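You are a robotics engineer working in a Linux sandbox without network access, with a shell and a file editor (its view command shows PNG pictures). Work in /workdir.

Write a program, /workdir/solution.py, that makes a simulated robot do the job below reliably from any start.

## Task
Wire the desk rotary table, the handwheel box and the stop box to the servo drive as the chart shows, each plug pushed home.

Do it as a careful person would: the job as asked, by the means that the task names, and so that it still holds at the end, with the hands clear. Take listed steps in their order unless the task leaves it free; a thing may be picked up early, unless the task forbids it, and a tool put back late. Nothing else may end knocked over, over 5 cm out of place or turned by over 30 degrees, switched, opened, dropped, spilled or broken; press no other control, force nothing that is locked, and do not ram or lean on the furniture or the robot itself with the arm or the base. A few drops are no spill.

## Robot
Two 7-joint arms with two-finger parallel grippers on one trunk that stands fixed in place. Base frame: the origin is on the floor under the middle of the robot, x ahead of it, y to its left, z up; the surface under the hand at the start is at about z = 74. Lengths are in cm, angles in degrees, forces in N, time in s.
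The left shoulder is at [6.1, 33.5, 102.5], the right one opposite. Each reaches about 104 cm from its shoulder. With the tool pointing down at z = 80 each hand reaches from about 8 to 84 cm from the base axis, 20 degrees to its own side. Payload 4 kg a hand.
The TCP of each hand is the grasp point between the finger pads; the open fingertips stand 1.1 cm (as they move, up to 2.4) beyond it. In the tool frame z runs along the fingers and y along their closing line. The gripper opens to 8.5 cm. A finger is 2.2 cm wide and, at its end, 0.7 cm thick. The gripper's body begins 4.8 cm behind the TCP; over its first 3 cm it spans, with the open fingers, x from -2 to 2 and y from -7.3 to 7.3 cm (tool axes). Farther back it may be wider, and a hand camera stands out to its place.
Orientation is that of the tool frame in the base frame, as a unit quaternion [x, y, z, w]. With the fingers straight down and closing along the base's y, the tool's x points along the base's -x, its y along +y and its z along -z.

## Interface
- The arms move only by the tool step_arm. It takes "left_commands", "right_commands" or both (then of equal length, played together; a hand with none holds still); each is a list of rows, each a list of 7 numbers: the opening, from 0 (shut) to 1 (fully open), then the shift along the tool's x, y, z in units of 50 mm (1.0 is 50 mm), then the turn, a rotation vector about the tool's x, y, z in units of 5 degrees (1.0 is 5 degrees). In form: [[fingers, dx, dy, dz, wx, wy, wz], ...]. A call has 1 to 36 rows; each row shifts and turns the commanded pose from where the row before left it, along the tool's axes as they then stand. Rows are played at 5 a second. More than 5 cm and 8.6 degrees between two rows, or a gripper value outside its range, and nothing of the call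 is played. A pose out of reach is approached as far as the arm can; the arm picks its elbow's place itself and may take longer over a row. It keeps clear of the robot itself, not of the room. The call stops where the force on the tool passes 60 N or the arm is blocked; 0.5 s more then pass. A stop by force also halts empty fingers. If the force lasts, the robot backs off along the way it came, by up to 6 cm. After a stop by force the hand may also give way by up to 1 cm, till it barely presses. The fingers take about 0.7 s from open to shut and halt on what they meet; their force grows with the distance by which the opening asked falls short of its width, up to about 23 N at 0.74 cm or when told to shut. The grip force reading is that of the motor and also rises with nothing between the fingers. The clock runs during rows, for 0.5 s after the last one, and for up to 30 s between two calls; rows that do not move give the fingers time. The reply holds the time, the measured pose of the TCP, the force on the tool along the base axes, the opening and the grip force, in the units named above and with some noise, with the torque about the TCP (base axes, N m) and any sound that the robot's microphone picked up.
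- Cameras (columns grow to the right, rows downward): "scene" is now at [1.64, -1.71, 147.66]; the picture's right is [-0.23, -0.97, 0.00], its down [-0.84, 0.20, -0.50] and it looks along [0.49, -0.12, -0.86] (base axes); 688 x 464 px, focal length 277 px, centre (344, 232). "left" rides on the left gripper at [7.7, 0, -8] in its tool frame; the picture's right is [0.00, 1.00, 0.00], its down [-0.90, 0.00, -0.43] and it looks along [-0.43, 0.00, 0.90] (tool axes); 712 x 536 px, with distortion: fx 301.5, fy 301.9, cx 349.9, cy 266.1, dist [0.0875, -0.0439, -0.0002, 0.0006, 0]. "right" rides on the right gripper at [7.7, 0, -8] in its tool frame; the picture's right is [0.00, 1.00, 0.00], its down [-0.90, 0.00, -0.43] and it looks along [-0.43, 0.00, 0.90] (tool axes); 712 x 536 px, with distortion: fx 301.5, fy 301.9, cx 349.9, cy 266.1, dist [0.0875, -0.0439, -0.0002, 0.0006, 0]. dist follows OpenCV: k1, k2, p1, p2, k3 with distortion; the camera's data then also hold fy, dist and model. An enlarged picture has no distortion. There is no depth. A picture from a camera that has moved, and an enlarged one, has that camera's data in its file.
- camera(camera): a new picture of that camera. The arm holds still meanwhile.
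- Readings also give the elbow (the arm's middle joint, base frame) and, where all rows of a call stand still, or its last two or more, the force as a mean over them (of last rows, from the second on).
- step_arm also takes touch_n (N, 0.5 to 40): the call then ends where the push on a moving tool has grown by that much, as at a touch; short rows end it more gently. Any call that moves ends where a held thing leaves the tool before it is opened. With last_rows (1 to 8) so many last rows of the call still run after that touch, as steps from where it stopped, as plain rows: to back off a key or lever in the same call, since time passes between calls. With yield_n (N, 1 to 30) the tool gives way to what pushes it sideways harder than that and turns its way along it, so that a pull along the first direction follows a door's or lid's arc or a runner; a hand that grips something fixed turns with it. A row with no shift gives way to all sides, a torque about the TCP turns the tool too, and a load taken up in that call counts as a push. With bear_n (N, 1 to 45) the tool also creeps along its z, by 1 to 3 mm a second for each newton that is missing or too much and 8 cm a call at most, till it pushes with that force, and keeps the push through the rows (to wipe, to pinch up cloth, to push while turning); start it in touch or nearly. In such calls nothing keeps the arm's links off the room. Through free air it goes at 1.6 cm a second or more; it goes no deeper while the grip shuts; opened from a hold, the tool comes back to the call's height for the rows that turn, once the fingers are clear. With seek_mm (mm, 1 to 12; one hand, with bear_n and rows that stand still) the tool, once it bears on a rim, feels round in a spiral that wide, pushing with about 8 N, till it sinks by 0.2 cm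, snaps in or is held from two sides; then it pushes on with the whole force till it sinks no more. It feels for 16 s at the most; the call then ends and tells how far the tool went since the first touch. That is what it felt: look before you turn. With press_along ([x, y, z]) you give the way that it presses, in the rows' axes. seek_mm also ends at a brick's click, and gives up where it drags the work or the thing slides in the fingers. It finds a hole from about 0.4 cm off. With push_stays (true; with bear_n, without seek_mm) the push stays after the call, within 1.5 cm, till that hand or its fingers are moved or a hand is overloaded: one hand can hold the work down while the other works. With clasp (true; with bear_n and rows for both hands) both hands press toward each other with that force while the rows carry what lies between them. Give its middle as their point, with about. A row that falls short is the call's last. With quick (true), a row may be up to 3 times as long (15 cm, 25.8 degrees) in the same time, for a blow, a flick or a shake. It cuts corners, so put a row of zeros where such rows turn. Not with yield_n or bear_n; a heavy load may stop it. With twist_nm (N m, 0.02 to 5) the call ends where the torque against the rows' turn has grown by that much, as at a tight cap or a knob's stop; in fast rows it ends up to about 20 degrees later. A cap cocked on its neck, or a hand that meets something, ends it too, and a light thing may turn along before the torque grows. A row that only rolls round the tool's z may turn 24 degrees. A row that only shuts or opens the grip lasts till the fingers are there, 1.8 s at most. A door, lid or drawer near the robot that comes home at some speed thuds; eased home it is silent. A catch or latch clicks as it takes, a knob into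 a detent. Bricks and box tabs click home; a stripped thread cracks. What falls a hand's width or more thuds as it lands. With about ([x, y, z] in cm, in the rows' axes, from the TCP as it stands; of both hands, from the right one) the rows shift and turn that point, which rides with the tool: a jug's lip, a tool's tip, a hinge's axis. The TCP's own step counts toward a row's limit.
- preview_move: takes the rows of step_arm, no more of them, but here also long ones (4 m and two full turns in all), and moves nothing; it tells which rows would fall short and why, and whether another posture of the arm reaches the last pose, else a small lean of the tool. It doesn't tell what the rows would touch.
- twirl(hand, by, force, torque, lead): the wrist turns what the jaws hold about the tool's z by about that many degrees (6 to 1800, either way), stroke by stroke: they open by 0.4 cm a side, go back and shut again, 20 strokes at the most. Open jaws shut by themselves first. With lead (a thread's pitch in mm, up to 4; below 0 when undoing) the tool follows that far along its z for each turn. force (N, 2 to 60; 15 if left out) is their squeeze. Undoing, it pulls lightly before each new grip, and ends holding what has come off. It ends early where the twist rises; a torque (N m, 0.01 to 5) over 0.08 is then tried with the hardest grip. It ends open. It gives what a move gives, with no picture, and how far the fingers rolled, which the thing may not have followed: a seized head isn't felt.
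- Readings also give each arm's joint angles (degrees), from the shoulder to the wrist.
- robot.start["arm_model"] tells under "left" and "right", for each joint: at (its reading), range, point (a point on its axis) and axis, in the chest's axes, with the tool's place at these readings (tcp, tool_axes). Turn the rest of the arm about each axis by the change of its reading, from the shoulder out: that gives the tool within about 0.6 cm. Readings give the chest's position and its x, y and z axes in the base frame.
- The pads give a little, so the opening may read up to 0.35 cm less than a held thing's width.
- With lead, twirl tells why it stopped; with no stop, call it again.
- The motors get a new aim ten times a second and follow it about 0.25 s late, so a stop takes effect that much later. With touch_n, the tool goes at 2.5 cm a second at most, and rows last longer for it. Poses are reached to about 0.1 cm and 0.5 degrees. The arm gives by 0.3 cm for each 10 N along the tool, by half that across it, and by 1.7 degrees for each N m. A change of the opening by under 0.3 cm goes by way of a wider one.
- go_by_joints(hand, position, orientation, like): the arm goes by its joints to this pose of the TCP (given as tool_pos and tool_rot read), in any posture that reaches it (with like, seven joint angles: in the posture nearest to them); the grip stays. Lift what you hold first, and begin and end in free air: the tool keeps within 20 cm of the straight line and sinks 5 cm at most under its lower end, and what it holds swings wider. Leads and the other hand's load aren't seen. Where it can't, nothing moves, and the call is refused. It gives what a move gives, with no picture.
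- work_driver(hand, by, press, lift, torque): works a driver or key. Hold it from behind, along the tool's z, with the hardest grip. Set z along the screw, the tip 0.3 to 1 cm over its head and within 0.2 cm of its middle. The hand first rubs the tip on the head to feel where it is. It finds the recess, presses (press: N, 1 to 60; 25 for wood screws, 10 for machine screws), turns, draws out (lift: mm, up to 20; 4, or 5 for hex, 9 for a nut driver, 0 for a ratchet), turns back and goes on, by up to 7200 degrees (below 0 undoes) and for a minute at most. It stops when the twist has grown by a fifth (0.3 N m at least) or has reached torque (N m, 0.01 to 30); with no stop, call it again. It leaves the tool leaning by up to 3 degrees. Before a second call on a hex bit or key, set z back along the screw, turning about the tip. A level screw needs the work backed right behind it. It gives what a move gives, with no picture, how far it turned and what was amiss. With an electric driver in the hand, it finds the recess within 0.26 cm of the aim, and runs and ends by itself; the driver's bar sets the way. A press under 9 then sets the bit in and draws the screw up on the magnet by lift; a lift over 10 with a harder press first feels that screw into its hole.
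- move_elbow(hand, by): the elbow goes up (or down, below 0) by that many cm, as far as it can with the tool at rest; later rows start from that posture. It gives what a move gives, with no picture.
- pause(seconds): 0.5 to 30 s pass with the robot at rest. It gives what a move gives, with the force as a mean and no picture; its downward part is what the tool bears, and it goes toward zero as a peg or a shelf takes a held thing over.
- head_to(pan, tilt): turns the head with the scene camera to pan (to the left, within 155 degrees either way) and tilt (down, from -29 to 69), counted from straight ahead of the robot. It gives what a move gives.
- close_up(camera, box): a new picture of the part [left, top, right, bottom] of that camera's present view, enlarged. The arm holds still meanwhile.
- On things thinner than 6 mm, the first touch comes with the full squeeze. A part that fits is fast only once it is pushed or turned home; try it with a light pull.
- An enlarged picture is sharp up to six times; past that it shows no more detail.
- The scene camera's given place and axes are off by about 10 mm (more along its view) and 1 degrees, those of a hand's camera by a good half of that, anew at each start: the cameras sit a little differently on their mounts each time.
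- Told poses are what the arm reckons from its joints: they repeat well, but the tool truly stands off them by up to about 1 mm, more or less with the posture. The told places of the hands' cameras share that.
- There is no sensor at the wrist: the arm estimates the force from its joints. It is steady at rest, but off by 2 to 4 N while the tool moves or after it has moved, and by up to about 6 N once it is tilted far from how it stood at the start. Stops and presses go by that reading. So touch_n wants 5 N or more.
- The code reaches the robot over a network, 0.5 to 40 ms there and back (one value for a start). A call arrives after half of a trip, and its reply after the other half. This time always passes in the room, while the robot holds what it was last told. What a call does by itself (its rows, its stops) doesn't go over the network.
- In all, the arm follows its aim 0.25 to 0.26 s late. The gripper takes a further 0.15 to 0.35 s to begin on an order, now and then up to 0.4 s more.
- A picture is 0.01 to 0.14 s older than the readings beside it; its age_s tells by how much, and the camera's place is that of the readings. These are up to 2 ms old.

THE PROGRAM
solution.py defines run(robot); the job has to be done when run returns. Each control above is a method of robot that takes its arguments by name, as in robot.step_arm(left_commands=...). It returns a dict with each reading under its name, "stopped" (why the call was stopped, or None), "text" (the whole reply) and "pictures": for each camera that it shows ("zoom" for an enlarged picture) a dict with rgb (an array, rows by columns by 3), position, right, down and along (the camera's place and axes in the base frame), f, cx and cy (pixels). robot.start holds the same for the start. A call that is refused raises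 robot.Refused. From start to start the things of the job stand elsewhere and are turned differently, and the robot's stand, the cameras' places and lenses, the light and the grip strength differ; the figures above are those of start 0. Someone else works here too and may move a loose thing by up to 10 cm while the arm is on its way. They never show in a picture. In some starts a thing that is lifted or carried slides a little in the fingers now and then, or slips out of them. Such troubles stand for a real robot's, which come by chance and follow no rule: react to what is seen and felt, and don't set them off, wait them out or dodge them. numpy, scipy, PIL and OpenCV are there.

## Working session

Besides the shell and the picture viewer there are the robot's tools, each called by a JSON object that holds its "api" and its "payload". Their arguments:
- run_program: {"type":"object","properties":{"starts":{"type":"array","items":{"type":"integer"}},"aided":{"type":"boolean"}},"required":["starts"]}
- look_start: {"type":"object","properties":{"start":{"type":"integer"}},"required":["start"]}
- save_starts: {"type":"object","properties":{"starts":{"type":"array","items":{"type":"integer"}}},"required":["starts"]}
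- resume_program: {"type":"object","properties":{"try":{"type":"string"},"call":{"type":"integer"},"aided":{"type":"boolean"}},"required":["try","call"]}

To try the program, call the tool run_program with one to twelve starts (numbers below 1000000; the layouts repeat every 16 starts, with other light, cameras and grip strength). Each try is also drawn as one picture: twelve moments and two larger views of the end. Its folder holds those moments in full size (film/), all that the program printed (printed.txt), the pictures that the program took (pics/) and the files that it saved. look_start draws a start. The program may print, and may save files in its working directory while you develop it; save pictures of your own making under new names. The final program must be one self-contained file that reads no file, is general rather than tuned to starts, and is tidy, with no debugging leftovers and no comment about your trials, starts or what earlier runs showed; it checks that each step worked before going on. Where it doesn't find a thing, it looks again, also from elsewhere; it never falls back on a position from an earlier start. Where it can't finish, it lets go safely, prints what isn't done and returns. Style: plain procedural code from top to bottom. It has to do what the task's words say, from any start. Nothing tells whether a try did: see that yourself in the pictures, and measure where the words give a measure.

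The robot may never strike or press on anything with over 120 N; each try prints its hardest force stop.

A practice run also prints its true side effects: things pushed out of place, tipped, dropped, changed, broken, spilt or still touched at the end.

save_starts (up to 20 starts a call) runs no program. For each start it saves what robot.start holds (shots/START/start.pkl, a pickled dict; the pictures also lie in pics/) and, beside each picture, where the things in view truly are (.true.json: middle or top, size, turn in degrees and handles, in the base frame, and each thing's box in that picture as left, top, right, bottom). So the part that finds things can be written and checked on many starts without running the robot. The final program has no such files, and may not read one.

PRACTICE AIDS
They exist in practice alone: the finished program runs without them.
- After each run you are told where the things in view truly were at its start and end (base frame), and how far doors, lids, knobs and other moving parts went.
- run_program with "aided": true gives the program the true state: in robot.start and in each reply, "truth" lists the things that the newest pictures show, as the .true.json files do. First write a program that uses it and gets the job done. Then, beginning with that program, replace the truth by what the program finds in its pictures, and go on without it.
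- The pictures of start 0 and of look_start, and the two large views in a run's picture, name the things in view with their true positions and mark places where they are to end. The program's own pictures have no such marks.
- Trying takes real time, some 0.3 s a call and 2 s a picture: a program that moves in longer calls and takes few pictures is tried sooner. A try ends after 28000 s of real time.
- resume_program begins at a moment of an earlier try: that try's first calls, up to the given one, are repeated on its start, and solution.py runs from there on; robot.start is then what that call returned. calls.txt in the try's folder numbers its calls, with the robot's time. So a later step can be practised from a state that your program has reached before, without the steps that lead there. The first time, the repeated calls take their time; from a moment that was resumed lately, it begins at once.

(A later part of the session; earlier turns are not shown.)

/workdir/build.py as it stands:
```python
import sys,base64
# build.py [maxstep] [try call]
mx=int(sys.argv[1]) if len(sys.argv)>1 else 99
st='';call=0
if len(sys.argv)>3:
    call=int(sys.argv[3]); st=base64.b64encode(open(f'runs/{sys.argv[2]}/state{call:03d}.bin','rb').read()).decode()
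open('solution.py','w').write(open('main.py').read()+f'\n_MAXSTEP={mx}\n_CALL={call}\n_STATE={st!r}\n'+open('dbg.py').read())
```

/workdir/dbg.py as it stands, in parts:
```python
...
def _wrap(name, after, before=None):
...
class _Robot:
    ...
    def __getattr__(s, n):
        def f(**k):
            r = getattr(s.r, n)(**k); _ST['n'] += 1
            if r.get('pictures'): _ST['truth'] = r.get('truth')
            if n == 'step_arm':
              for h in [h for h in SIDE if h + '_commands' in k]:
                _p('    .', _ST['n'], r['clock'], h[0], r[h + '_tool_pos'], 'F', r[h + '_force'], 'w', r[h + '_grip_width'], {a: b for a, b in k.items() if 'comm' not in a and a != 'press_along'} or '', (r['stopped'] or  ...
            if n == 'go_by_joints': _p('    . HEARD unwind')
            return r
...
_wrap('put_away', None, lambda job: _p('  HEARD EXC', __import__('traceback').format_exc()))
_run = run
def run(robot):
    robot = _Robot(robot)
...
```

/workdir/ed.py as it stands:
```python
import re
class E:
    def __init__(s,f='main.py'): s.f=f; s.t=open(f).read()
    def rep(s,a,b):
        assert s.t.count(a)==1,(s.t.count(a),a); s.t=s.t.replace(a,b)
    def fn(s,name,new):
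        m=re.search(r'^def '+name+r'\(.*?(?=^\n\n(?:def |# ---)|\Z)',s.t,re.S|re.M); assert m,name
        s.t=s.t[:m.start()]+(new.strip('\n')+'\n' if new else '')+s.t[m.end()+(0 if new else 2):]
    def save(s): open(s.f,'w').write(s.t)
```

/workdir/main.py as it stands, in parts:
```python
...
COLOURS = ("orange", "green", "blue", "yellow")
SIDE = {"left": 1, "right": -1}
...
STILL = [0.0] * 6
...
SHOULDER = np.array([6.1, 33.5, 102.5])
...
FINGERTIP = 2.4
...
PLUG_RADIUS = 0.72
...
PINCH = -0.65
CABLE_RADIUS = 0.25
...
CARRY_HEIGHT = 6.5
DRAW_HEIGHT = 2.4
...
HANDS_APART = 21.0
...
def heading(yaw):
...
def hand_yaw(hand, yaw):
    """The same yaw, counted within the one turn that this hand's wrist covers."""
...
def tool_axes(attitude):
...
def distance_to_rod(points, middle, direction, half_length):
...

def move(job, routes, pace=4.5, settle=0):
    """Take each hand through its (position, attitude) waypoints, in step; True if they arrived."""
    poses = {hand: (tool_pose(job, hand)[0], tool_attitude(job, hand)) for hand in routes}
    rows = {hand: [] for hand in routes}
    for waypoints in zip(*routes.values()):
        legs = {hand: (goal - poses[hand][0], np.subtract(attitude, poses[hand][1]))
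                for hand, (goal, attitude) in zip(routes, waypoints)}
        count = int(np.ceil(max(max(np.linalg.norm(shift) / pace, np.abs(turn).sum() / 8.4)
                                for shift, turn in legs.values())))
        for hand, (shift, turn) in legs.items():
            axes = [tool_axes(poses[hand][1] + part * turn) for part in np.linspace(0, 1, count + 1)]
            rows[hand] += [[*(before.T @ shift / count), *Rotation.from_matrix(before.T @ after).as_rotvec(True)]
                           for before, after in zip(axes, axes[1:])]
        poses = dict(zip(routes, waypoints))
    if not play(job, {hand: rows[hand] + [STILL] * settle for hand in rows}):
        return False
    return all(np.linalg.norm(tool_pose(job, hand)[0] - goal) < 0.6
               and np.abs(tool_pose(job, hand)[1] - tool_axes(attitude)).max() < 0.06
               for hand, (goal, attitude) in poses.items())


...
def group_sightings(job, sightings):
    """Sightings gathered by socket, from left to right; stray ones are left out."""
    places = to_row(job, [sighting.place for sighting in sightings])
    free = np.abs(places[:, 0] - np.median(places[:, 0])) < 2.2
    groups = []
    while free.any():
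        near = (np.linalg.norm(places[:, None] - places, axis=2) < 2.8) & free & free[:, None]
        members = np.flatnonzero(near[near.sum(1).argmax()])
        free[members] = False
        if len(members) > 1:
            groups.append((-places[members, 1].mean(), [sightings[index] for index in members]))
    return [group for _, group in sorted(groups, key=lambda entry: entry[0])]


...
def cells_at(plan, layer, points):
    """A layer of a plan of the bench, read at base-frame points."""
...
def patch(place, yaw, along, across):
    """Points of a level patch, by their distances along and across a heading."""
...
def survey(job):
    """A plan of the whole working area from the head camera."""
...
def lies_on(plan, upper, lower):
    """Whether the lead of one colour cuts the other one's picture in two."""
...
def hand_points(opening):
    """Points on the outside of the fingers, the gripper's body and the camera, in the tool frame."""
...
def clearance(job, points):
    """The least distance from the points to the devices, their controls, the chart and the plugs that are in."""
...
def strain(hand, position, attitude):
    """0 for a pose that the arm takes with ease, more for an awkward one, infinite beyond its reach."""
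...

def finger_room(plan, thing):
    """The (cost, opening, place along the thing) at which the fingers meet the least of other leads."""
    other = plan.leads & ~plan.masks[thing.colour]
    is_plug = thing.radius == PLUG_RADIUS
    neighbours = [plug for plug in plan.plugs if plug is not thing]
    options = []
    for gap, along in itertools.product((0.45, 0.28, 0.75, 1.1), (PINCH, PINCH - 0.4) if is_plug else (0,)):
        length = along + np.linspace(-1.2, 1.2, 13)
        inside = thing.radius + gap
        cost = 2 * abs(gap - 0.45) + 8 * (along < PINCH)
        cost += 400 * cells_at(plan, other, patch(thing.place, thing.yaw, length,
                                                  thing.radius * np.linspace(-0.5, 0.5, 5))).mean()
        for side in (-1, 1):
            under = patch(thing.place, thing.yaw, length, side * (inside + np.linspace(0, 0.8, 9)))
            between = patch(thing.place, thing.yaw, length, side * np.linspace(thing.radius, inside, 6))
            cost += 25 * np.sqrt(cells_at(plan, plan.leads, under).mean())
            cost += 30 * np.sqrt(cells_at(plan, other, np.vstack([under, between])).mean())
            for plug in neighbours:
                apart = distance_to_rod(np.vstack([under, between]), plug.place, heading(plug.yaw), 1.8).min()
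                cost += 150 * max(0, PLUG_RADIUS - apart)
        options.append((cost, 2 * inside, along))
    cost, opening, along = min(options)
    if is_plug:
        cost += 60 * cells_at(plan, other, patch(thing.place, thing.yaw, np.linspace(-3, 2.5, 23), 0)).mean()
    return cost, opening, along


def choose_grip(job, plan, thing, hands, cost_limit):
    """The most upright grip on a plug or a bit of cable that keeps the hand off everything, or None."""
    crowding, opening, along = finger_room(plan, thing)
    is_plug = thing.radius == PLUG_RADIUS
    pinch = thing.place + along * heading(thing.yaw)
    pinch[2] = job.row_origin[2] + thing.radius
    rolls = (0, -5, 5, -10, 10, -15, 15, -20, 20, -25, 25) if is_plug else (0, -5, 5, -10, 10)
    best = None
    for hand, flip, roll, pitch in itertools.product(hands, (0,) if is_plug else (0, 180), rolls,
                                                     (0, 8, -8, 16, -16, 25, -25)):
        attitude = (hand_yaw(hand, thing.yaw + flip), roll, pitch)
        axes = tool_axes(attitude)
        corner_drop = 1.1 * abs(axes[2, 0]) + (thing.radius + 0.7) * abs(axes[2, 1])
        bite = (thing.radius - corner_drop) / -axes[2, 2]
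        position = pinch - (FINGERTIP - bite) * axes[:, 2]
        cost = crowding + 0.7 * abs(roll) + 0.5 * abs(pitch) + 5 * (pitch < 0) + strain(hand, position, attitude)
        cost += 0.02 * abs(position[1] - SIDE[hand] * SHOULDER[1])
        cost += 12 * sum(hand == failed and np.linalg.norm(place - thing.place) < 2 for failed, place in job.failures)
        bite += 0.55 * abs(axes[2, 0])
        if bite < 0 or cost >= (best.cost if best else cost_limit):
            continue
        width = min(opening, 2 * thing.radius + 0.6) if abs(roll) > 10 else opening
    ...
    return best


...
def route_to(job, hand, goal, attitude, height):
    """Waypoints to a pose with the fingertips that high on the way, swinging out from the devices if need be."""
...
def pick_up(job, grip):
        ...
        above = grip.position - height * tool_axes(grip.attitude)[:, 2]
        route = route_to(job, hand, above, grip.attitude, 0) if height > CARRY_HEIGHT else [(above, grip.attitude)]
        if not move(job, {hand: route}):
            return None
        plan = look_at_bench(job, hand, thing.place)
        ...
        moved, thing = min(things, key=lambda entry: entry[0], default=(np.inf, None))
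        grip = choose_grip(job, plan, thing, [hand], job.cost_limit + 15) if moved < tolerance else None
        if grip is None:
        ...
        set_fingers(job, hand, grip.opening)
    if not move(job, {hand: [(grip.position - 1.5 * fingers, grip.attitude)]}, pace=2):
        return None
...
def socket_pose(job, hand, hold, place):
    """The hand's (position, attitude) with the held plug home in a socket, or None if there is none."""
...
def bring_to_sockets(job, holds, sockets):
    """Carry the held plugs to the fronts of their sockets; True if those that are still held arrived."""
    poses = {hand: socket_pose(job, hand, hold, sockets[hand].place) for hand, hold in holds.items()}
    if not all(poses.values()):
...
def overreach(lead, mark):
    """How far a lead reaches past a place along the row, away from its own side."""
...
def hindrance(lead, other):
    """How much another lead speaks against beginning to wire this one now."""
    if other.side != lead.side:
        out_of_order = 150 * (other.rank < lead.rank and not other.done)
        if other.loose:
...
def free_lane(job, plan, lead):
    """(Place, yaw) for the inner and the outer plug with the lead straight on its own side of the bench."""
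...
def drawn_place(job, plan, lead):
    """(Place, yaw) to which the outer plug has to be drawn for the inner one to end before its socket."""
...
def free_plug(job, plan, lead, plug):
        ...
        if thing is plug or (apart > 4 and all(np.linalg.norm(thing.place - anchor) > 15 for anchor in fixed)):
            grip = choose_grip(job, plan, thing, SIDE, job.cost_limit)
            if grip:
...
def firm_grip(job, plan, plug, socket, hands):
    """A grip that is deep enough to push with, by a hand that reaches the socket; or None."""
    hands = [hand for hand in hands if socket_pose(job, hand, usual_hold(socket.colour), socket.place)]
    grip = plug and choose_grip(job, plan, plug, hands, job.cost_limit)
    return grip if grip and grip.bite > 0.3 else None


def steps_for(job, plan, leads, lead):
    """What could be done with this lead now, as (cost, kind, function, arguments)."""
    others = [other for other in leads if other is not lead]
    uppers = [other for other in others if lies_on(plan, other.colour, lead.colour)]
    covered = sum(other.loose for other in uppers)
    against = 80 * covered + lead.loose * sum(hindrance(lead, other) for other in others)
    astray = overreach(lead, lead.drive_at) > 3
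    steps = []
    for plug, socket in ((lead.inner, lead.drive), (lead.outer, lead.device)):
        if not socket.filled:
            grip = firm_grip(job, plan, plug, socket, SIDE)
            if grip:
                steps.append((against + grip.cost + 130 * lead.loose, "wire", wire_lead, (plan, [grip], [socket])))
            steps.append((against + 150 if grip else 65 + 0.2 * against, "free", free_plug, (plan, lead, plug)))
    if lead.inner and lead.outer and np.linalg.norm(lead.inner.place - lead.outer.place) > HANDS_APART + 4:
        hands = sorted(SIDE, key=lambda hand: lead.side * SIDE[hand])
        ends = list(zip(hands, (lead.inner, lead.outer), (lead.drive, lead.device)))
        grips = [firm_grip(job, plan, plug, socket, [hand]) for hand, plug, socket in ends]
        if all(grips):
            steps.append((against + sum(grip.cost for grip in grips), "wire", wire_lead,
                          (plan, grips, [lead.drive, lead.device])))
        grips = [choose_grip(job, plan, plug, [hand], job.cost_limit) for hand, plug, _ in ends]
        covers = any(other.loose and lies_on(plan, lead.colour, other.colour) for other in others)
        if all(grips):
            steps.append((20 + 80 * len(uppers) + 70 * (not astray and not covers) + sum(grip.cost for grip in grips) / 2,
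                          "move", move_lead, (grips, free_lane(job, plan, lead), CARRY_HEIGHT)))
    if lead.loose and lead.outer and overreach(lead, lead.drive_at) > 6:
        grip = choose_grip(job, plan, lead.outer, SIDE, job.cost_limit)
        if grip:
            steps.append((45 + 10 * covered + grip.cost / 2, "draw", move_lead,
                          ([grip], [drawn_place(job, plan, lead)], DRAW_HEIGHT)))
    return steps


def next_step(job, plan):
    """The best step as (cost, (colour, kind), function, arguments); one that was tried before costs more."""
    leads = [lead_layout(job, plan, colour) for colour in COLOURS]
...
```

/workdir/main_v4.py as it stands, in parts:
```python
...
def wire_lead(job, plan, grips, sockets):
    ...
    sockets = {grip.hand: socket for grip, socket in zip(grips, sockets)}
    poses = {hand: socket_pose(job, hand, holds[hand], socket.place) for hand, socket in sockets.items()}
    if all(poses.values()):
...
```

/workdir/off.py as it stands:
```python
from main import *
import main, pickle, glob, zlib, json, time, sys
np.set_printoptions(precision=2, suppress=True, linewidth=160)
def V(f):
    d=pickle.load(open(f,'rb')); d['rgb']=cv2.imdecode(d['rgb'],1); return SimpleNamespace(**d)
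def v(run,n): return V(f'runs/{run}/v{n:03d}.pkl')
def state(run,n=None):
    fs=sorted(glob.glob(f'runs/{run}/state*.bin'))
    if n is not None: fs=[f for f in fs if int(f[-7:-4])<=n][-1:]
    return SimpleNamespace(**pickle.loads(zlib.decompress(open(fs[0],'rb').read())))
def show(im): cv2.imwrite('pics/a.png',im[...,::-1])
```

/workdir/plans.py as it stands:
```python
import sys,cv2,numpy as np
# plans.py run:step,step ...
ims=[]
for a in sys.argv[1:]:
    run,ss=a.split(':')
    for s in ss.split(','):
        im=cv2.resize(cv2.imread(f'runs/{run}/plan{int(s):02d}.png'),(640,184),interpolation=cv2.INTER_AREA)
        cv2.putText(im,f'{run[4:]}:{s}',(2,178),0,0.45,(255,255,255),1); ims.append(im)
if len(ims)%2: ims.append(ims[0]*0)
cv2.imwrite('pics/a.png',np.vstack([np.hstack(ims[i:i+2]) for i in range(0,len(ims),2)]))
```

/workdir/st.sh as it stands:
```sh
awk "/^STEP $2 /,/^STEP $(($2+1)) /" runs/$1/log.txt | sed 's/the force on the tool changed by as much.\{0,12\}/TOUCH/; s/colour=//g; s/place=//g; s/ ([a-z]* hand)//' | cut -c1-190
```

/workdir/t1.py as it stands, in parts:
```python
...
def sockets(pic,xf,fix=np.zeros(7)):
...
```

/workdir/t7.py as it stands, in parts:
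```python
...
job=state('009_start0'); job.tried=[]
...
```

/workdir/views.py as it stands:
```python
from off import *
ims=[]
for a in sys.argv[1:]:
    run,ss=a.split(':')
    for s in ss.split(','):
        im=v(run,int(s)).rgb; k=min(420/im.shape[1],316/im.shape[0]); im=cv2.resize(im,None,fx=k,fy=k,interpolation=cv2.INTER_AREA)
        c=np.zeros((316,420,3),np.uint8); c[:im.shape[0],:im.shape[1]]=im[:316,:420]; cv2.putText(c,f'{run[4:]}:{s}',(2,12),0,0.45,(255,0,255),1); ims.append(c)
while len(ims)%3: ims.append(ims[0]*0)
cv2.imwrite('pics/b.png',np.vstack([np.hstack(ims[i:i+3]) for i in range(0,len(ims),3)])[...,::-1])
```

```bash
cd /workdir; grep -v "^    \." runs/013_start26/log.txt | cut -c1-170; python3 sm.py 013_start22 013_start23 013_start27 013_start18 | cut -c1-170; python3 views.py 013_start26:5,7,9,11,13,16,18,20,22
```

```text
drive True [52.87 7.12 74.00] 1.26 29.84 [-0.10 -0.19]
adjust [4 4 6 7 7 7 6 5] 0.66 [53.96 8.65 73.96] -0.01 [-0.21 -0.28 -0.51 0.42 0.25 -0.17] [-0.03 -0.35 -0.56 0.08 -0.32 0.05]
adjust [4 4 6 6 6 7 6 5] 0.65 [53.96 8.65 73.98] -0.01 [-0.21 -0.27 -0.52 0.44 0.24 -0.16] [-0.05 -0.38 -0.58 0.00 -0.30 0.07]
adjust [4 4 2 6 6 6 7 6 5] 0.75 [53.98 10.13 73.97] -0.07 [-0.20 -0.28 -0.50 0.44 0.22 -0.15] [-0.04 -0.39 -0.56 -0.01 -0.32 0.08]
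adjust [9 9 2 11 9 9 13 11 10] 0.79 [53.96 10.11 74.00] -0.04 [-0.20 -0.27 -0.48 0.44 0.20 -0.17] [-0.01 -0.43 -0.57 -0.09 -0.34 0.08]
adjust [9 9 2 11 9 9 13 11 10] 0.79 [53.96 10.11 74.00] -0.04 [-0.20 -0.28 -0.48 0.41 0.19 -0.18] [-0.03 -0.42 -0.57 -0.09 -0.32 0.08]
adjust [9 9 2 11 9 10 13 11 10] 0.79 [53.96 10.11 74.00] -0.04 [-0.20 -0.29 -0.48 0.40 0.18 -0.18] [-0.02 -0.42 -0.57 -0.09 -0.34 0.08]
adjust [14 15 2 17 18 17 20 17 14] 0.80 [53.95 10.12 73.98] 0.00 [-0.19 -0.30 -0.44 0.41 0.17 -0.18] [-0.01 -0.42 -0.56 -0.07 -0.31 0.02]
adjust [14 15 2 17 18 18 20 17 14] 0.81 [53.95 10.12 73.98] -0.00 [-0.19 -0.30 -0.44 0.42 0.16 -0.18] [-0.01 -0.42 -0.56 -0.07 -0.33 0.03]
adjust [14 15 2 17 18 18 20 17 14] 0.81 [53.95 10.12 73.98] -0.00 [-0.19 -0.30 -0.44 0.42 0.16 -0.18] [-0.01 -0.42 -0.56 -0.07 -0.32 0.03]
== 013_start22

1@29 MOVE-y23 R(24,-46,-96)r-5p0 c6 L(30,-3,82) c1 lay(27,-57) lay(25,-14)
2@52 MOVE-o27 L(44,6,86)r-15p0 c11 R(43,-38,-90)r5p0 c4 lay(28,36) lay(28,-8)
3@75 MOVE-b30 L(36,8,90) c20 R(35,-35,-72) c0 lay(31,-20) lay(37,-63)
4@98 MOVE-b52 L(32,-20,90) c14 R(37,-63,-78) c1 lay(28,-20) lay(37,-63)
5@121 MOVE-b78 L(29,-20,92) c15 NOPICK
6@125 FREE-g81 R~(31,-28,-67) c0 NOPICK
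7@134 WIRE-o95 L(28,36,86)r5p0 c4 R(28,-8,-88) c1 push+ push+
8@173 FREE-g106 L~(32,-30,109) c1 lay(39,-35)
9@187 DRAW-g56 L(32,-19,122) c1 lay(33,40)
10@201 WIRE-g1 R(33,-4,-86) c1 L(33,40,90) c0 push+ push+
11@240 WIRE-b1 L(37,-10,86) c1 R(36,-54,-90) c0 push+ push+
12@279 WIRE-y1 L(25,-14,90) c1 R(27,-57,-86) c0 push+ push+
== 013_start23

1@29 MOVE-g20 R(36,-0,-96) c1 L(42,43,80) c0 lay(37,18) lay(26,60)
2@52 MOVE-y22 L(25,20,102)r5p0 c4 R(36,-23,-74) c0 lay(26,4) lay(30,-39)
3@75 WIRE-g42 R(37,18,-70) c1 L(26,60,102) c1 push+ push+
4@114 DRAW-o55 L(47,43,86) c0 lay(38,56)
5@128 DRAW-b60 R(45,-18,-90)r15p0 c11 lay(38,-43)
6@142 MOVE-b33 L(39,1,106) c26 R(38,-43,-90) c0 lay(33,2) lay(40,-41)
7@166 WIRE-o1 R(38,-4,-112) c1 L(42,39,90) c0 push+ push+
8@205 WIRE-b1 L(33,1,94) c1 R(40,-42,-76) c0 push+ push+
9@244 WIRE-y2 R(30,-40,-82) c2 L(26,4,88) c1 push+ push+
== 013_start27

1@29 MOVE-y24 R(25,-30,-96)r-10p0 c7 L(31,14,82) c0 lay(34,-54) lay(26,-11)
2@52 DRAW-g45 L(34,32,102) c0 lay(34,45)
3@66 DRAW-b65 R(46,-24,-78)r25p0 c20 lay(39,-58)
4@80 MOVE-o25 L(40,-8,90) c10 R(46,-52,-82) c0 lay(36,39) lay(26,-3)
5@103 WIRE-o91 R(26,-3,-90) c1 L(36,40,68) c0 push+ push+
6@142 WIRE-g5 L(35,50,198) c4 NOPICK gapinfs gapinfs
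7@154 MOVE-b92 L(43,-14,74)r-5p0 c4 R(39,-58,-90) c0 lay(37,-15) lay(40,-58)
8@177 MOVE-y116 L(25,-11,96) c1 R(35,-54,-76) c0 lay(26,-11) lay(34,-54)
9@200 MOVE-b116 L(37,-15,88) c1 R(40,-58,-82) c0 lay(31,-15) lay(40,-58)
10@223 MOVE-y141 L(25,-11,98) c1 R(34,-54,-74) c0 lay(26,-11) lay(28,-54)
11@246 MOVE-b141 L(31,-15,96) c1 R(40,-58,-76) c0 lay(34,-15) lay(39,-58)
12@269 FREE-g150 R(32,25,-130) c1 lay(32,25)
13@283 WIRE-b151 L(34,-15,92) c1 R(39,-58,-82) c0 push+ push+
14@322 WIRE-y151 L(25,-11,90) c1 R(29,-55,-82) c0 push+ push+
15@361 WIRE-g156 R(32,25,-130) c1 push+
16@383 WIRE-g50 L(34,39,86) c0 push+
== 013_start18
 <unwind>
1@32 MOVE-b20 L(38,10,86) c0 R(37,-35,-90) c0 lay(35,-15) lay(43,-58)
2@55 MOVE-y20 L(29,6,90) c1 R(31,-38,-86) c0 lay(30,-9) lay(32,-53)
3@78 MOVE-o28 L(47,11,96) c8 R(49,-33,-90)r10p0 c8 lay(45,39) lay(33,-3)
4@101 WIRE-g7 L(49,22,78)r-10p0 c7 R(45,-22,-92) c0 FAIL push+ lay(43,-16) gapinfs
5@144 WIRE-g25 R(43,-16,-60) c0 push+
6@166 WIRE-o1 R(29,-2,-86) c1 L(45,39,72) c0 push+ push+
7@205 WIRE-b1 L(35,-15,100) c1 R(44,-58,-76) c0 push+ push+
8@244 WIRE-y1 L(30,-9,90) c1 R(32,-53,-82) c0 push+ push+Traceback (most recent call last):
  File "/workdir/views.py", line 6, in <module>
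    im=v(run,int(s)).rgb; k=min(420/im.shape[1],316/im.shape[0]); im=cv2.resize(im,None,fx=k,fy=k,interpolation=cv2.INTER_AREA)
       ~^^^^^^^^^^^^
  File "/workdir/off.py", line 6, in v
    def v(run,n): return V(f'runs/{run}/v{n:03d}.pkl')
                         ~^^^^^^^^^^^^^^^^^^^^^^^^^^^^
  File "/workdir/off.py", line 5, in V
    d=pickle.load(open(f,'rb')); d['rgb']=cv2.imdecode(d['rgb'],1); return SimpleNamespace(**d)
                  ~~~~^^^^^^^^
FileNotFoundError: [Errno 2] No such file or directory: 'runs/013_start26/v005.pkl'
```

View /workdir/pics/b.png

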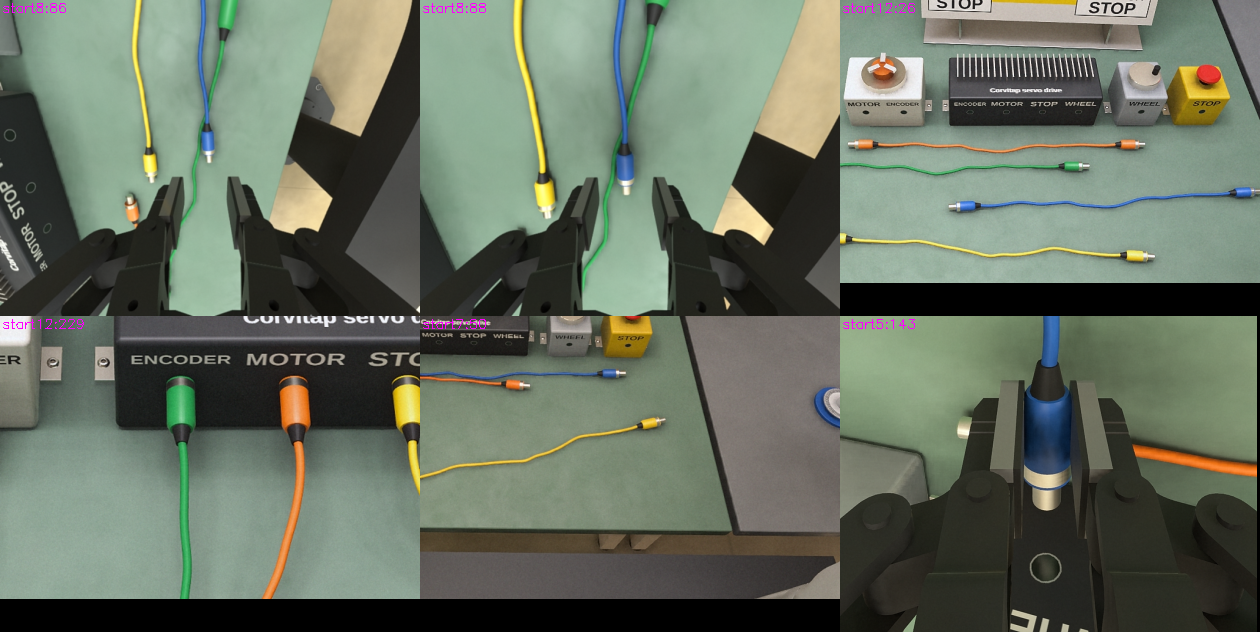

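```bash
cd /workdir; for r in runs/01[23]*; do grep adjust $r/log.txt | sed -n 3p | cut -d']' -f1 | cut -c9-; done | tr '\n' '|'; echo; ./st.sh 013_start18 4 | sed -n '/picked/,$p' | tail -n +12 | head -20;  python3 plans.py 013_start27:1,2,3,4,5,6,7,13,15,16 013_start22:1,3,4,6,8,9
```

```text
5 5 4 5 5 6 6 4|5 5 6 3 5 4 5 4|5 5 6 4 6 6 5 4|5 5 7 6 6 7 5 5|5 5 6 6 5 7 5 4|5 5 6 4 6 5 5 5|5 5 6 5 6 7 5 4|5 5 6 7 7 7 5 5|5 5 6 7 5 6 6 5|5 5 3 6 5 6 6 5|5 5 6 6 6 7 5 5|5 5 7 6 7 6 5 4|5 6 7 7 7 7 5 5|4 4 2 6 6 6 7 6 5|5 5 6 7 6 7 6 5|5 5 6 5 6 5 5 5|5 4 7 7 6 6 6 5|5 4 6 7 6 6 6 5|
    . 120 171.90 l [47.49 13.86 81.22] F [0.50 1.40 1.10] w 1.47   
    . 120 171.90 r [47.25 -7.09 80.56] F [-1.40 0.10 0.50] w 1.44   
    . 121 174.10 r [47.49 2.50 79.76] F [-2.50 -8.70 -1.80] w 1.44   
   fit [-0.66 -0.01 1.51] 0.93
  hold 122 {green [-0.68 -0.01 1.70] dip=0.00 width=1.44} true [[[-0.71 -0.02 1.66] 90]]
   sight [0.00 0.10 0.00]
    . 123 175.40 r [49.67 2.95 79.63] F [-6.60 -9.20 -4.60] w 1.44   
    . 124 176.60 r [49.90 2.99 79.61] F [-0.50 1.40 0.20] w 1.44 {'touch_n': 8} row 3: TOUCH
    . 125 177.30 r [49.69 2.99 79.58] F [-0.30 1.00 0.60] w 1.44   
    . 126 178.40 r [47.49 2.91 79.86] F [0.90 -1.70 -1.90] w 1.44   
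   fit [-1.69 -0.04 -8.55] 0.98
  hold 127 {green [-1.69 -0.04 2.73] dip=-8.55 width=1.44} true [[[-0.72 -0.01 1.66] 90]]
   sight [0.00 0.05 0.00]
    . 128 179.70 r [49.11 2.86 80.75] F [-5.20 -5.90 -7.80] w 1.44   
  plugged False
    . 129 181.60 r [45.82 -7.20 82.67] F [-0.10 -1.10 0.80] w 1.44   
    . 130 182.70 l [47.46 13.82 80.15] F [0.60 1.90 0.00] w 1.47   
   fit [-0.62 -0.03 1.61] 0.87
  hold 131 {green [-0.65 -0.03 1.96] dip=0.00 width=1.47} true [[[-0.73 0.07 1.95] 90]]
   sight [-0.00 -0.07 -0.00]
```

View /workdir/pics/a.png

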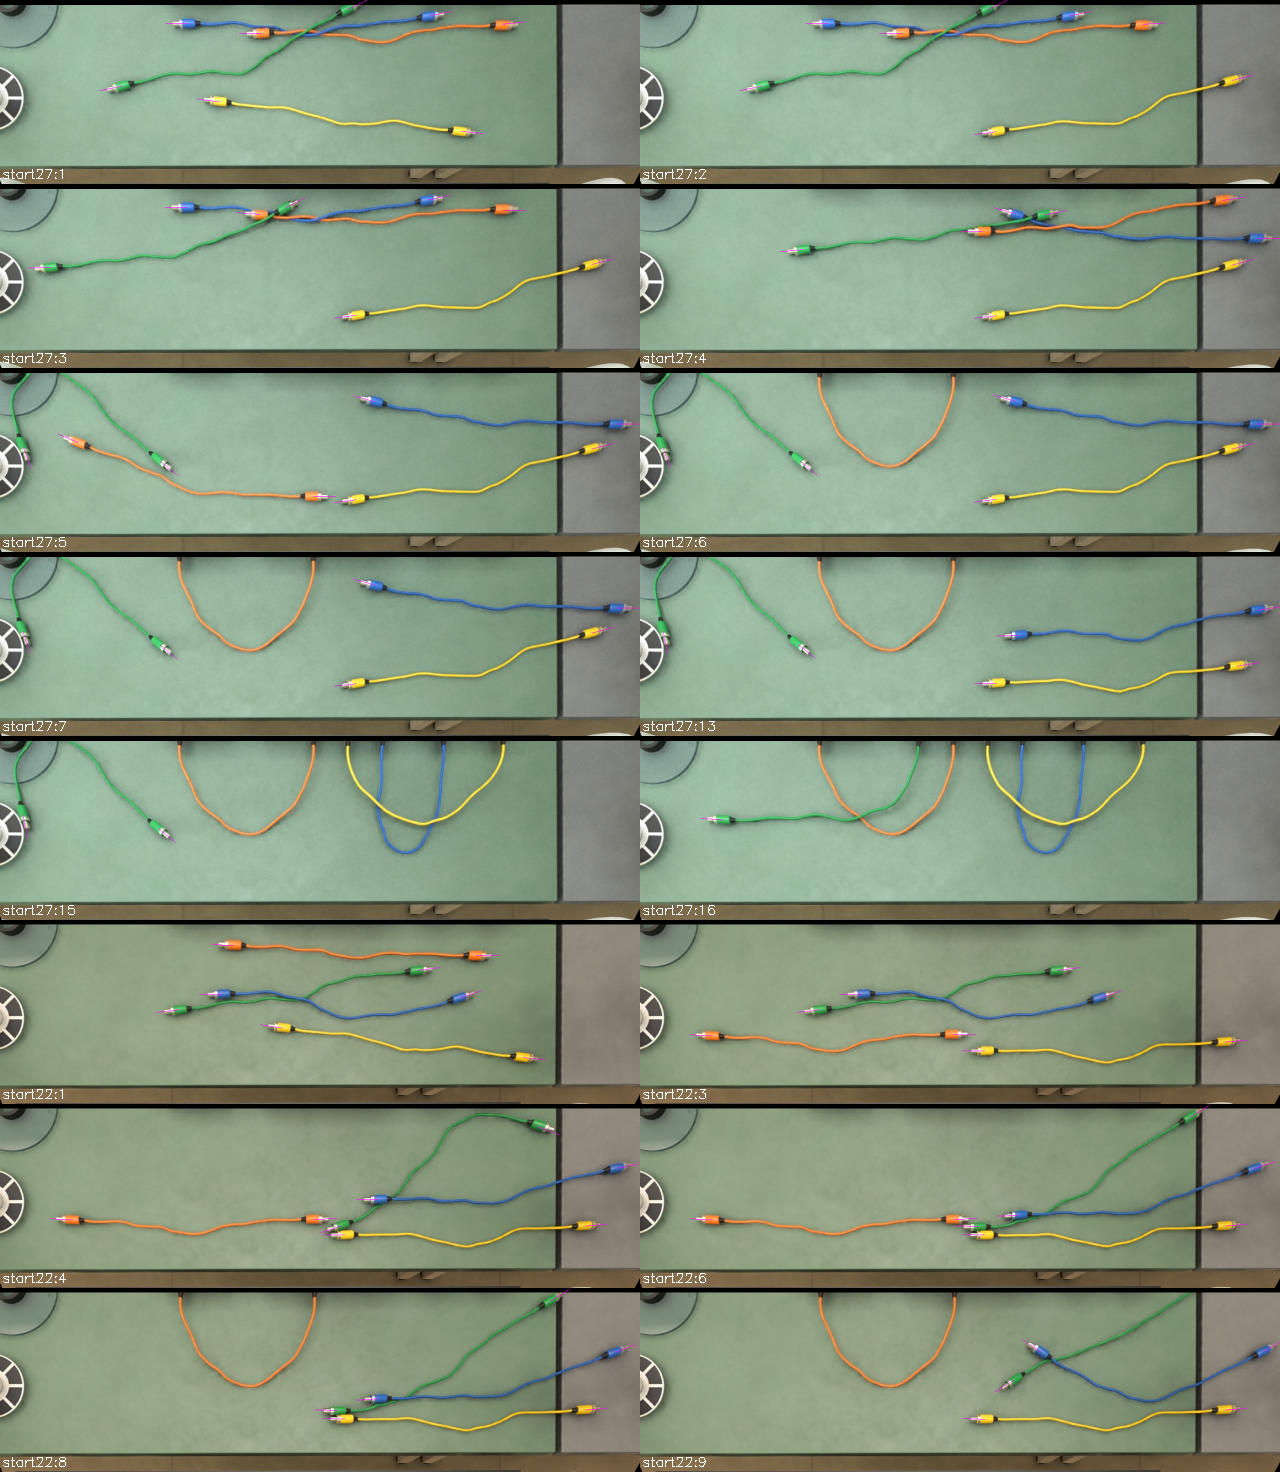

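```bash
cd /workdir; ./st.sh 013_start27 4 | sed -n '4,14p'; ./st.sh 013_start22 3 | sed -n '4,14p';  ./st.sh 013_start27 6 | sed -n '4,16p'; python3 views.py 013_start27:81,84,86 013_start22:79,81 013_start23:148
```

```text
  pick {hand=left position=[40.44 -9.02 76.46] attitude=[90 0 0] opening=3.64 cost=9.90 bite=0.72 thing={orange [40.44 -8.37 74.78] yaw=90 score=1.34}}
    . 83 111.50 l [40.74 -9.00 87.45] F [-0.30 0.20 0.30] w 3.61   
   local 84 [{orange [40.54 -8.25 74.78] yaw=90 score=1.46}] [[[40.50 -8.20 74.80] 90]]
    . 85 112.70 l [40.57 -8.88 81.00] F [-0.30 -2.00 1.10] w 3.61   
   local 86 [{orange [40.54 -8.21 74.78] yaw=90 score=1.44}] [[[40.50 -8.20 74.80] 90]]
    . 87 113.70 l [40.66 -8.83 77.96] F [0.70 1.60 0.20] w 3.61   
    . 88 115.60 l [40.61 -8.84 76.43] F [0.60 -1.30 3.00] w 3.61 {'touch_n': 7}  
    . 89 121.30 l [40.61 -8.85 76.46] F [0.40 -1.20 1.50] w 1.41   
    . 90 122.00 l [40.61 -8.84 76.77] F [-2.70 -2.20 4.80] w 1.43   
  picked {orange [-0.64 0.00 1.68] dip=0 width=1.41}
  pick {hand=right position=[46.03 -51.32 76.46] attitude=[-82 0 0] opening=2.34 cost=0.36 bite=0.72 thing={orange [46.12 -51.96 74.78] yaw=-82 score=1.28}}
  pick {hand=left position=[35.67 7.75 76.43] attitude=[90 0 0] opening=3.64 cost=19.51 bite=0.72 thing={blue [35.67 8.40 74.75] yaw=90 score=1.42}}
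    . 78 108.20 l [35.73 7.76 87.66] F [-0.60 -0.20 -0.60] w 3.70   
   local 79 [{blue [35.72 8.47 74.75] yaw=90 score=1.45}] [[[35.70 8.50 74.70] 90]]
    . 80 110.00 l [35.68 7.82 80.89] F [-1.20 1.60 2.50] w 3.70   
   local 81 [{blue [35.67 8.46 74.75] yaw=90 score=1.46}] [[[35.70 8.50 74.70] 90]]
    . 82 111.00 l [35.56 7.80 77.82] F [-1.10 1.40 1.20] w 3.70   
    . 83 112.90 l [35.65 7.74 76.35] F [-0.90 1.00 1.40] w 3.70 {'touch_n': 7}  
    . 84 118.60 l [35.65 7.74 76.43] F [-1.30 1.10 2.90] w 1.49   
    . 85 119.30 l [35.60 7.83 76.77] F [0.70 1.70 -0.80] w 1.45   
  picked {blue [-0.72 -0.00 1.68] dip=0 width=1.49}
  pick {hand=right position=[34.86 -34.22 76.43] attitude=[-72 0 0] opening=2.34 cost=0.01 bite=0.72 thing={blue [35.06 -34.84 74.75] yaw=-72 score=1.40}}
  pick {hand=left position=[35.49 49.81 76.46] attitude=[198 0 0] opening=2.34 cost=3.93 bite=0.72 thing={green [34.87 49.61 74.78] yaw=-162 score=1.26}}
    . 145 202.00 l [35.59 49.81 87.41] F [0.20 2.30 1.00] w 2.31   
   local 146 [{green [34.94 49.37 74.78] yaw=-160 score=1.47}] [[[34.90 49.30 74.70] 90]]
    . 147 203.00 l [35.48 49.67 80.98] F [0.10 0.30 1.20] w 2.31   
   local 148 [{green [34.82 49.39 74.78] yaw=-160 score=1.45}] [[[34.90 49.30 74.70] 90]]
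    . 149 204.00 l [35.49 49.63 77.99] F [0.30 -0.80 1.90] w 2.31   
    . 150 205.80 l [35.48 49.61 77.21] F [2.60 -0.90 1.60] w 2.31 {'touch_n': 7} row 6: TOUCH
  picked None
    . 151 210.10 l [29.96 60.11 89.87] F [0.50 -0.40 0.30] w 2.31   
    . 151 210.10 r [30.02 -60.00 90.02] F [-0.40 0.20 -2.90] w 2.79   
  gap 152 green inf scene
  gap 153 green inf scene
    . 154 211.00 l [29.93 59.99 90.04] F [0.30 0.00 -0.40] w 2.31   
```

View /workdir/pics/b.png

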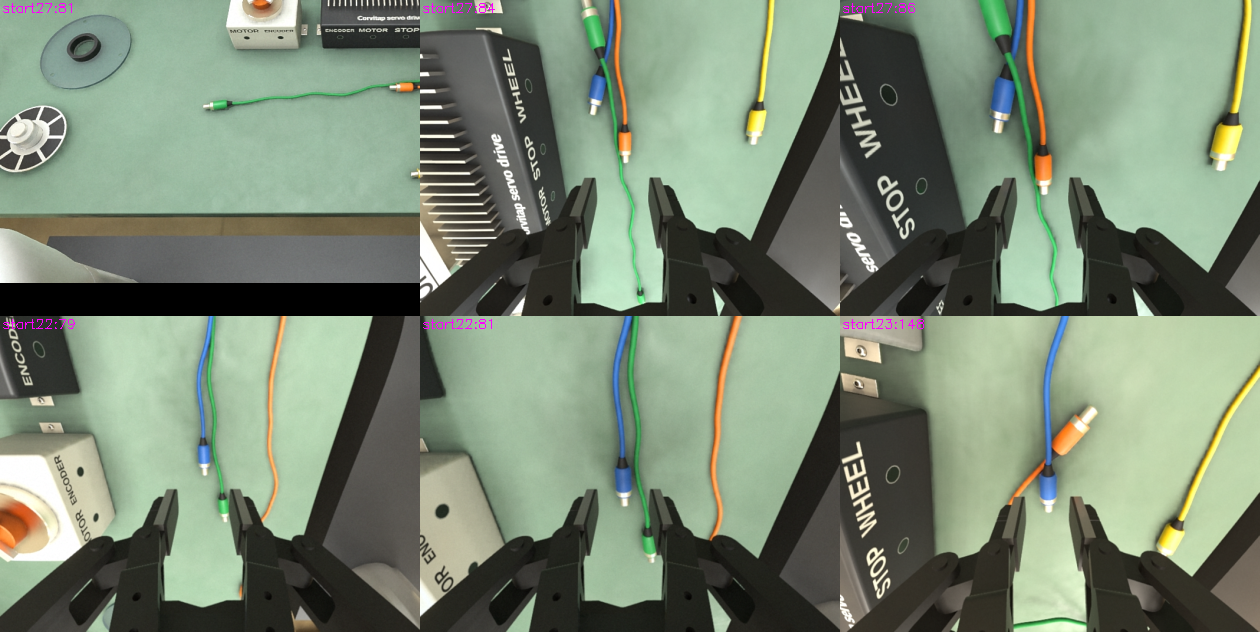

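```bash
cd /workdir; grep -h "^  hold" runs/01[23]*/log.txt | python3 -c "
import sys,re,numpy as np
a=np.array([[float(x) for x in re.findall(r'-?\d+\.?\d*',l.split('true')[1])[:4]] for l in sys.stdin if 'true [[' in l])
print(len(a)); print(np.percentile(a,[0,2,50,98,100],axis=0).round(2))"
cat > e3.py <<'EOF'
from ed import E
e=E()
e.rep('''    while free.any():
        near = (np.linalg.norm(places[:, None]''','''    while free.any() and len(groups) < 2 * len(COLOURS):
        near = (np.linalg.norm(places[:, None]''')
e.rep("def move(job, routes, pace=4.5, settle=0):","def move(job, routes, pace=4.5, settle=0, **options):")
e.rep("[STILL] * settle for hand in rows}):","[STILL] * settle for hand in rows}, **options):")
e.rep('''poses = {hand: socket_pose(job, hand, hold, sockets[hand].place) for hand, hold in holds.items()}''',
      '''poses = {hand: socket_pose(job, hand, holds[hand], socket.place) for hand, socket in sockets.items()}''')
e.rep('''    """Carry the held plugs to the fronts of their sockets; True if those that are still held arrived."""''',
'''    """Carry the plugs to their sockets, the second one out of the first hand's way.

    True if those that are still held arrived.
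    """''')
e.fn('finger_room','''
def finger_room(plan, thing, raised):
    """The (cost, opening, place along the thing) at which the fingers meet the least of other leads.

    Raised fingertips pass over a cable that lies beside a plug, instead of pinching it along.
    """
    other = plan.leads & ~plan.masks[thing.colour]
    is_plug = thing.radius == PLUG_RADIUS
    neighbours = [plug for plug in plan.plugs if plug is not thing]
    options = []
    for gap, along in itertools.product((0.45, 0.28), (PINCH, PINCH - 0.4) if is_plug else (0,)):
        length = along + np.linspace(-1.2, 1.2, 13)
        inside = thing.radius + gap
        cost = 4 * raised + 2 * abs(gap - 0.45) + 8 * (along < PINCH)
        cost += 400 * cells_at(plan, other, patch(thing.place, thing.yaw, length,
                                                  thing.radius * np.linspace(-0.5, 0.5, 5))).mean()
        for side in (-1, 1):
            under = patch(thing.place, thing.yaw, length, side * (inside + np.linspace(0, 0.8, 9)))
            swept = patch(thing.place, thing.yaw, length, side * np.linspace(thing.radius, inside + 0.8, 14))
            cost += (5 if raised else 25) * np.sqrt(cells_at(plan, plan.leads, under).mean())
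            cost += (8 if raised else 90) * np.sqrt(cells_at(plan, other, swept).mean())
            for plug in neighbours:
                cost += 150 * max(0, PLUG_RADIUS - distance_to_rod(swept, plug.place, heading(plug.yaw), 1.8).min())
        options.append((cost, 2 * inside, along))
    cost, opening, along = min(options)
    if is_plug:
        cost += 60 * cells_at(plan, other, patch(thing.place, thing.yaw, np.linspace(-3, 2.5, 23), 0)).mean()
    return cost, opening, along
''')
e.fn('choose_grip','''
def choose_grip(job, plan, thing, hands, least_bite=0.1, allowance=0):
    """The most upright grip on a plug or a bit of cable that keeps the hand off everything, or None.

    The bite is how far the fingertips reach past the thing's axis.
    """
    is_plug = thing.radius == PLUG_RADIUS
    rooms = {raised: finger_room(plan, thing, raised) for raised in {False, is_plug}}
    rolls = (0, -5, 5, -10, 10, -15, 15, -20, 20, -25, 25) if is_plug else (0, -5, 5, -10, 10)
    best = None
    for raised, hand, flip, roll, pitch in itertools.product(rooms, hands, (0,) if is_plug else (0, 180), rolls,
                                                             (0, 8, -8, 16, -16, 25, -25)):
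        crowding, opening, along = rooms[raised]
        pinch = thing.place + along * heading(thing.yaw)
        pinch[2] = job.row_origin[2] + thing.radius
        attitude = (hand_yaw(hand, thing.yaw + flip), roll, pitch)
        axes = tool_axes(attitude)
        corner_drop = 1.1 * abs(axes[2, 0]) + (thing.radius + 0.7) * abs(axes[2, 1])
        bite = (thing.radius - corner_drop - 1.9 * CABLE_RADIUS * raised) / -axes[2, 2]
        position = pinch - (FINGERTIP - bite) * axes[:, 2]
        cost = crowding + 0.7 * abs(roll) + 0.5 * abs(pitch) + 5 * (pitch < 0) + strain(hand, position, attitude)
        cost += 0.02 * abs(position[1] - SIDE[hand] * SHOULDER[1])
        cost += 12 * sum(hand == failed and np.linalg.norm(place - thing.place) < 2 for failed, place in job.failures)
        bite += 0.55 * abs(axes[2, 0])
        if bite < least_bite * is_plug or cost >= (best.cost if best else job.cost_limit + allowance):
            continue
        width = min(opening, 2 * thing.radius + 0.6) if abs(roll) > 10 else opening
        body = position + hand_points(width) @ axes.T
        if clearance(job, np.vstack([body - back * axes[:, 2] for back in (0, 1.5, 3, 4.5)])) > 0.3:
            best = SimpleNamespace(hand=hand, position=position, attitude=attitude, opening=width, cost=cost,
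                                   least_bite=least_bite, thing=thing)
    return best
''')
e.rep('''        route = route_to(job, hand, above, grip.attitude, 0) if height > CARRY_HEIGHT else [(above, grip.attitude)]
        if not move(job, {hand: route}):
            return None''','''        if not (move(job, {hand: route_to(job, hand, above, grip.attitude, 0)}) if height > CARRY_HEIGHT
                else move(job, {hand: [(above, grip.attitude)]}, pace=0.5, touch_n=12)):
            return None''')
e.rep("grip = choose_grip(job, plan, thing, [hand], job.cost_limit + 15) if","grip = choose_grip(job, plan, thing, [hand], grip.least_bite, 15) if")
e.rep("grip.position - 1.5 * fingers, grip.attitude)]}, pace=2):","grip.position - 1.5 * fingers, grip.attitude)]}, pace=0.5, touch_n=12):")
e.rep("grip = choose_grip(job, plan, thing, SIDE, job.cost_limit)","grip = choose_grip(job, plan, thing, SIDE)")
e.rep('''    grip = plug and choose_grip(job, plan, plug, hands, job.cost_limit)
    return grip if grip and grip.bite > 0.3 else None''','''    return plug and choose_grip(job, plan, plug, hands, least_bite=0.3)''')
e.fn('steps_for','''
def steps_for(job, plan, leads, lead):
    """What could be done with this lead now, as (cost, kind, function, arguments)."""
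    others = [other for other in leads if other is not lead]
    uppers = [other for other in others if lies_on(plan, other.colour, lead.colour)]
    covered = sum(other.loose for other in uppers)
    against = 80 * covered + lead.loose * sum(hindrance(lead, other) for other in others)
    lies_well = overreach(lead, lead.drive_at) < 3 and not any(
        other.loose and lies_on(plan, lead.colour, other.colour) for other in others)
    steps = []
    for plug, socket in ((lead.inner, lead.drive), (lead.outer, lead.device)):
        if not socket.filled:
            grip = firm_grip(job, plan, plug, socket, SIDE)
            if grip:
                steps.append((against + grip.cost + 130 * lead.loose, "wire", wire_lead, (plan, [grip], [socket])))
            else:
                lies_well = False
            steps.append((against + 150 if grip else 65 + 0.2 * against, "free", free_plug, (plan, lead, plug)))
    if lead.inner and lead.outer and np.linalg.norm(lead.inner.place - lead.outer.place) > HANDS_APART + 4:
        hands = sorted(SIDE, key=lambda hand: lead.side * SIDE[hand])
        ends = list(zip(hands, (lead.inner, lead.outer), (lead.drive, lead.device)))
        grips = [firm_grip(job, plan, plug, socket, [hand]) for hand, plug, socket in ends]
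        if all(grips):
            steps.append((against + sum(grip.cost for grip in grips), "wire", wire_lead,
                          (plan, grips, [lead.drive, lead.device])))
        grips = [choose_grip(job, plan, plug, [hand]) for hand, plug, _ in ends]
        if all(grips):
            steps.append((20 + 80 * len(uppers) + (against + 70) * lies_well + sum(grip.cost for grip in grips) / 2,
                          "move", move_lead, (grips, free_lane(job, plan, lead), CARRY_HEIGHT)))
    if lead.loose and lead.outer and overreach(lead, lead.drive_at) > 6:
        grip = choose_grip(job, plan, lead.outer, SIDE)
        if grip:
            steps.append((45 + 10 * covered + grip.cost / 2, "draw", move_lead,
                          ([grip], [drawn_place(job, plan, lead)], DRAW_HEIGHT)))
    return steps
''')
e.save()
s=E('sm.py'); s.rep("cost=(\\S+) .*thing","cost=(\\S+) .*thing"); s.save()
EOF
python3 e3.py; cat t7.py
```

```text
131
[[-8.70e-01 -1.40e-01  1.42e+00  8.00e+01]
 [-8.10e-01 -9.00e-02  1.65e+00  8.90e+01]
 [-6.30e-01 -1.00e-02  1.71e+00  9.00e+01]
 [-4.50e-01  8.00e-02  1.99e+00  9.40e+01]
 [-2.60e-01  1.40e-01  2.24e+00  9.60e+01]]
from off import *
def load(f):
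    d=json.load(open(f+'.json')); d['rgb']=cv2.imread(f+'.png')[...,::-1].copy(); return d
job=state('009_start0'); job.tried=[]
base=[s.place-job.row_origin for s in job.sockets]; ims=[]
for s in [1,2,3,4,5,6,7,10,11,13,14,15]:
    d=f'runs/004_start{s}/pics/'; job.camera_error['scene'][:]=0
    main.look=lambda job,c,p=None: as_view(job,c,load(d+'005_scene'))
    find_drive(job); job.row_origin=job.row_origin+[-1,-0.5,0]
    for k,b in zip(job.sockets,base): k.place=from_row(job,b)
    plan=plan_of_bench(job,[as_view(job,'scene',load(d+f)) for f in('008_zoom','009_zoom')],from_row(job,lattice((0,32),(-56,60),0)))
    t=time.time(); r=next_step(job,plan)
    on=' '.join(a[0]+'/'+b[0] for a in COLOURS for b in COLOURS if a!=b and lies_on(plan,a,b))
    print(s,on,round(r[0]),r[1],round(time.time()-t,1))
    im=cv2.resize(plan.rgb[::-1,::-1][:280,150:980],(415,140),interpolation=cv2.INTER_AREA); cv2.putText(im,f'{s} {on}',(2,135),0,0.5,(0,0,0),1); ims.append(im)
show(np.vstack([np.hstack(ims[i:i+3]) for i in range(0,12,3)]))
```

```bash
cd /workdir; sed -i 's/out_of_order = 150 \*/out_of_order = 250 */' main.py; cat > t13.py <<'E'
from off import *
for run in sys.argv[1:]:
    out=[]
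    for f in sorted(glob.glob(f'runs/{run}/state*.bin'))[:9]:
        n=int(f[-7:-4]); job=state(run,n)
        vs=[V(g) for g in sorted(glob.glob(f'runs/{run}/v*.pkl')) if n<int(g[-7:-4])<n+9][:2]
        it=iter(vs); main.look=lambda *a: next(it)
        r=next_step(job,survey(job)); out.append(f'{r[1][1]}-{r[1][0][0]}{r[0]:.0f}')
    print(run,*out)
E
python3 t13.py 013_start22 013_start23 013_start27 013_start16; cat > e4.py <<'EOF'
from ed import E
d=E('dbg.py')
d.rep('''            r = getattr(s.r, n)(**k); _ST['n'] += 1
''','''            sl = _ST.pop('slip', None) if n == 'step_arm' else None
            if sl:
                cut = max(2, int(sl[1] * len(k[sl[0] + '_commands'])))
                s.r.step_arm(**{a: b[:cut] for a, b in k.items()})
                s.r.step_arm(**{sl[0] + '_commands': [[0.25, 0, 0, 0, 0, 0, 0]] * 2}); _ST['n'] += 2
                k = {sl[0] + '_commands': [[0, 0, 0, 0, 0, 0, 0]] * 2}
            r = getattr(s.r, n)(**k); _ST['n'] += 1
            if sl: r['stopped'] = 'stopped at row 0: SLIP %s %.2f' % sl
''')
d.rep("_run = run\n","""def _slip(job, holds, goals, height):
    g = _ST.setdefault('rng', np.random.default_rng(int(1e3 * abs(job.camera_error['left'].sum()))))
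    if g.random() < _PSLIP and _ST.setdefault('slips', 0) < 3:
        _ST['slips'] += 1; _ST['slip'] = (str(g.choice(list(holds))), g.uniform(0.1, 1))
_wrap('carry', None, _slip)
_run = run
""")
d.save()
b=E('build.py'); b.rep("import sys,base64","import sys,base64,os"); b.rep("\\n_CALL=","\\n_PSLIP={os.environ.get(\"PSLIP\",0)}\\n_CALL="); b.save()
EOF
python3 e4.py; cp main.py main_v6.py; python3 build.py 22; python3 -c "import solution"
```

```text
013_start22 move-y23 move-b27 move-b27 move-b51 move-b76 free-g81 wire-o95 free-g106 draw-g56
013_start23 move-g20 move-y22 move-b35 draw-o55 draw-b60 move-b26 wire-o1 wire-b1 wire-y2
013_start27 move-y24 draw-g45 draw-b65 move-o25 wire-o91 wire-g5 free-g150 free-g150 free-g150
013_start16 move-y23 move-b25 move-g25 move-o29 wire-g1 wire-o1 wire-b2 wire-y1
```

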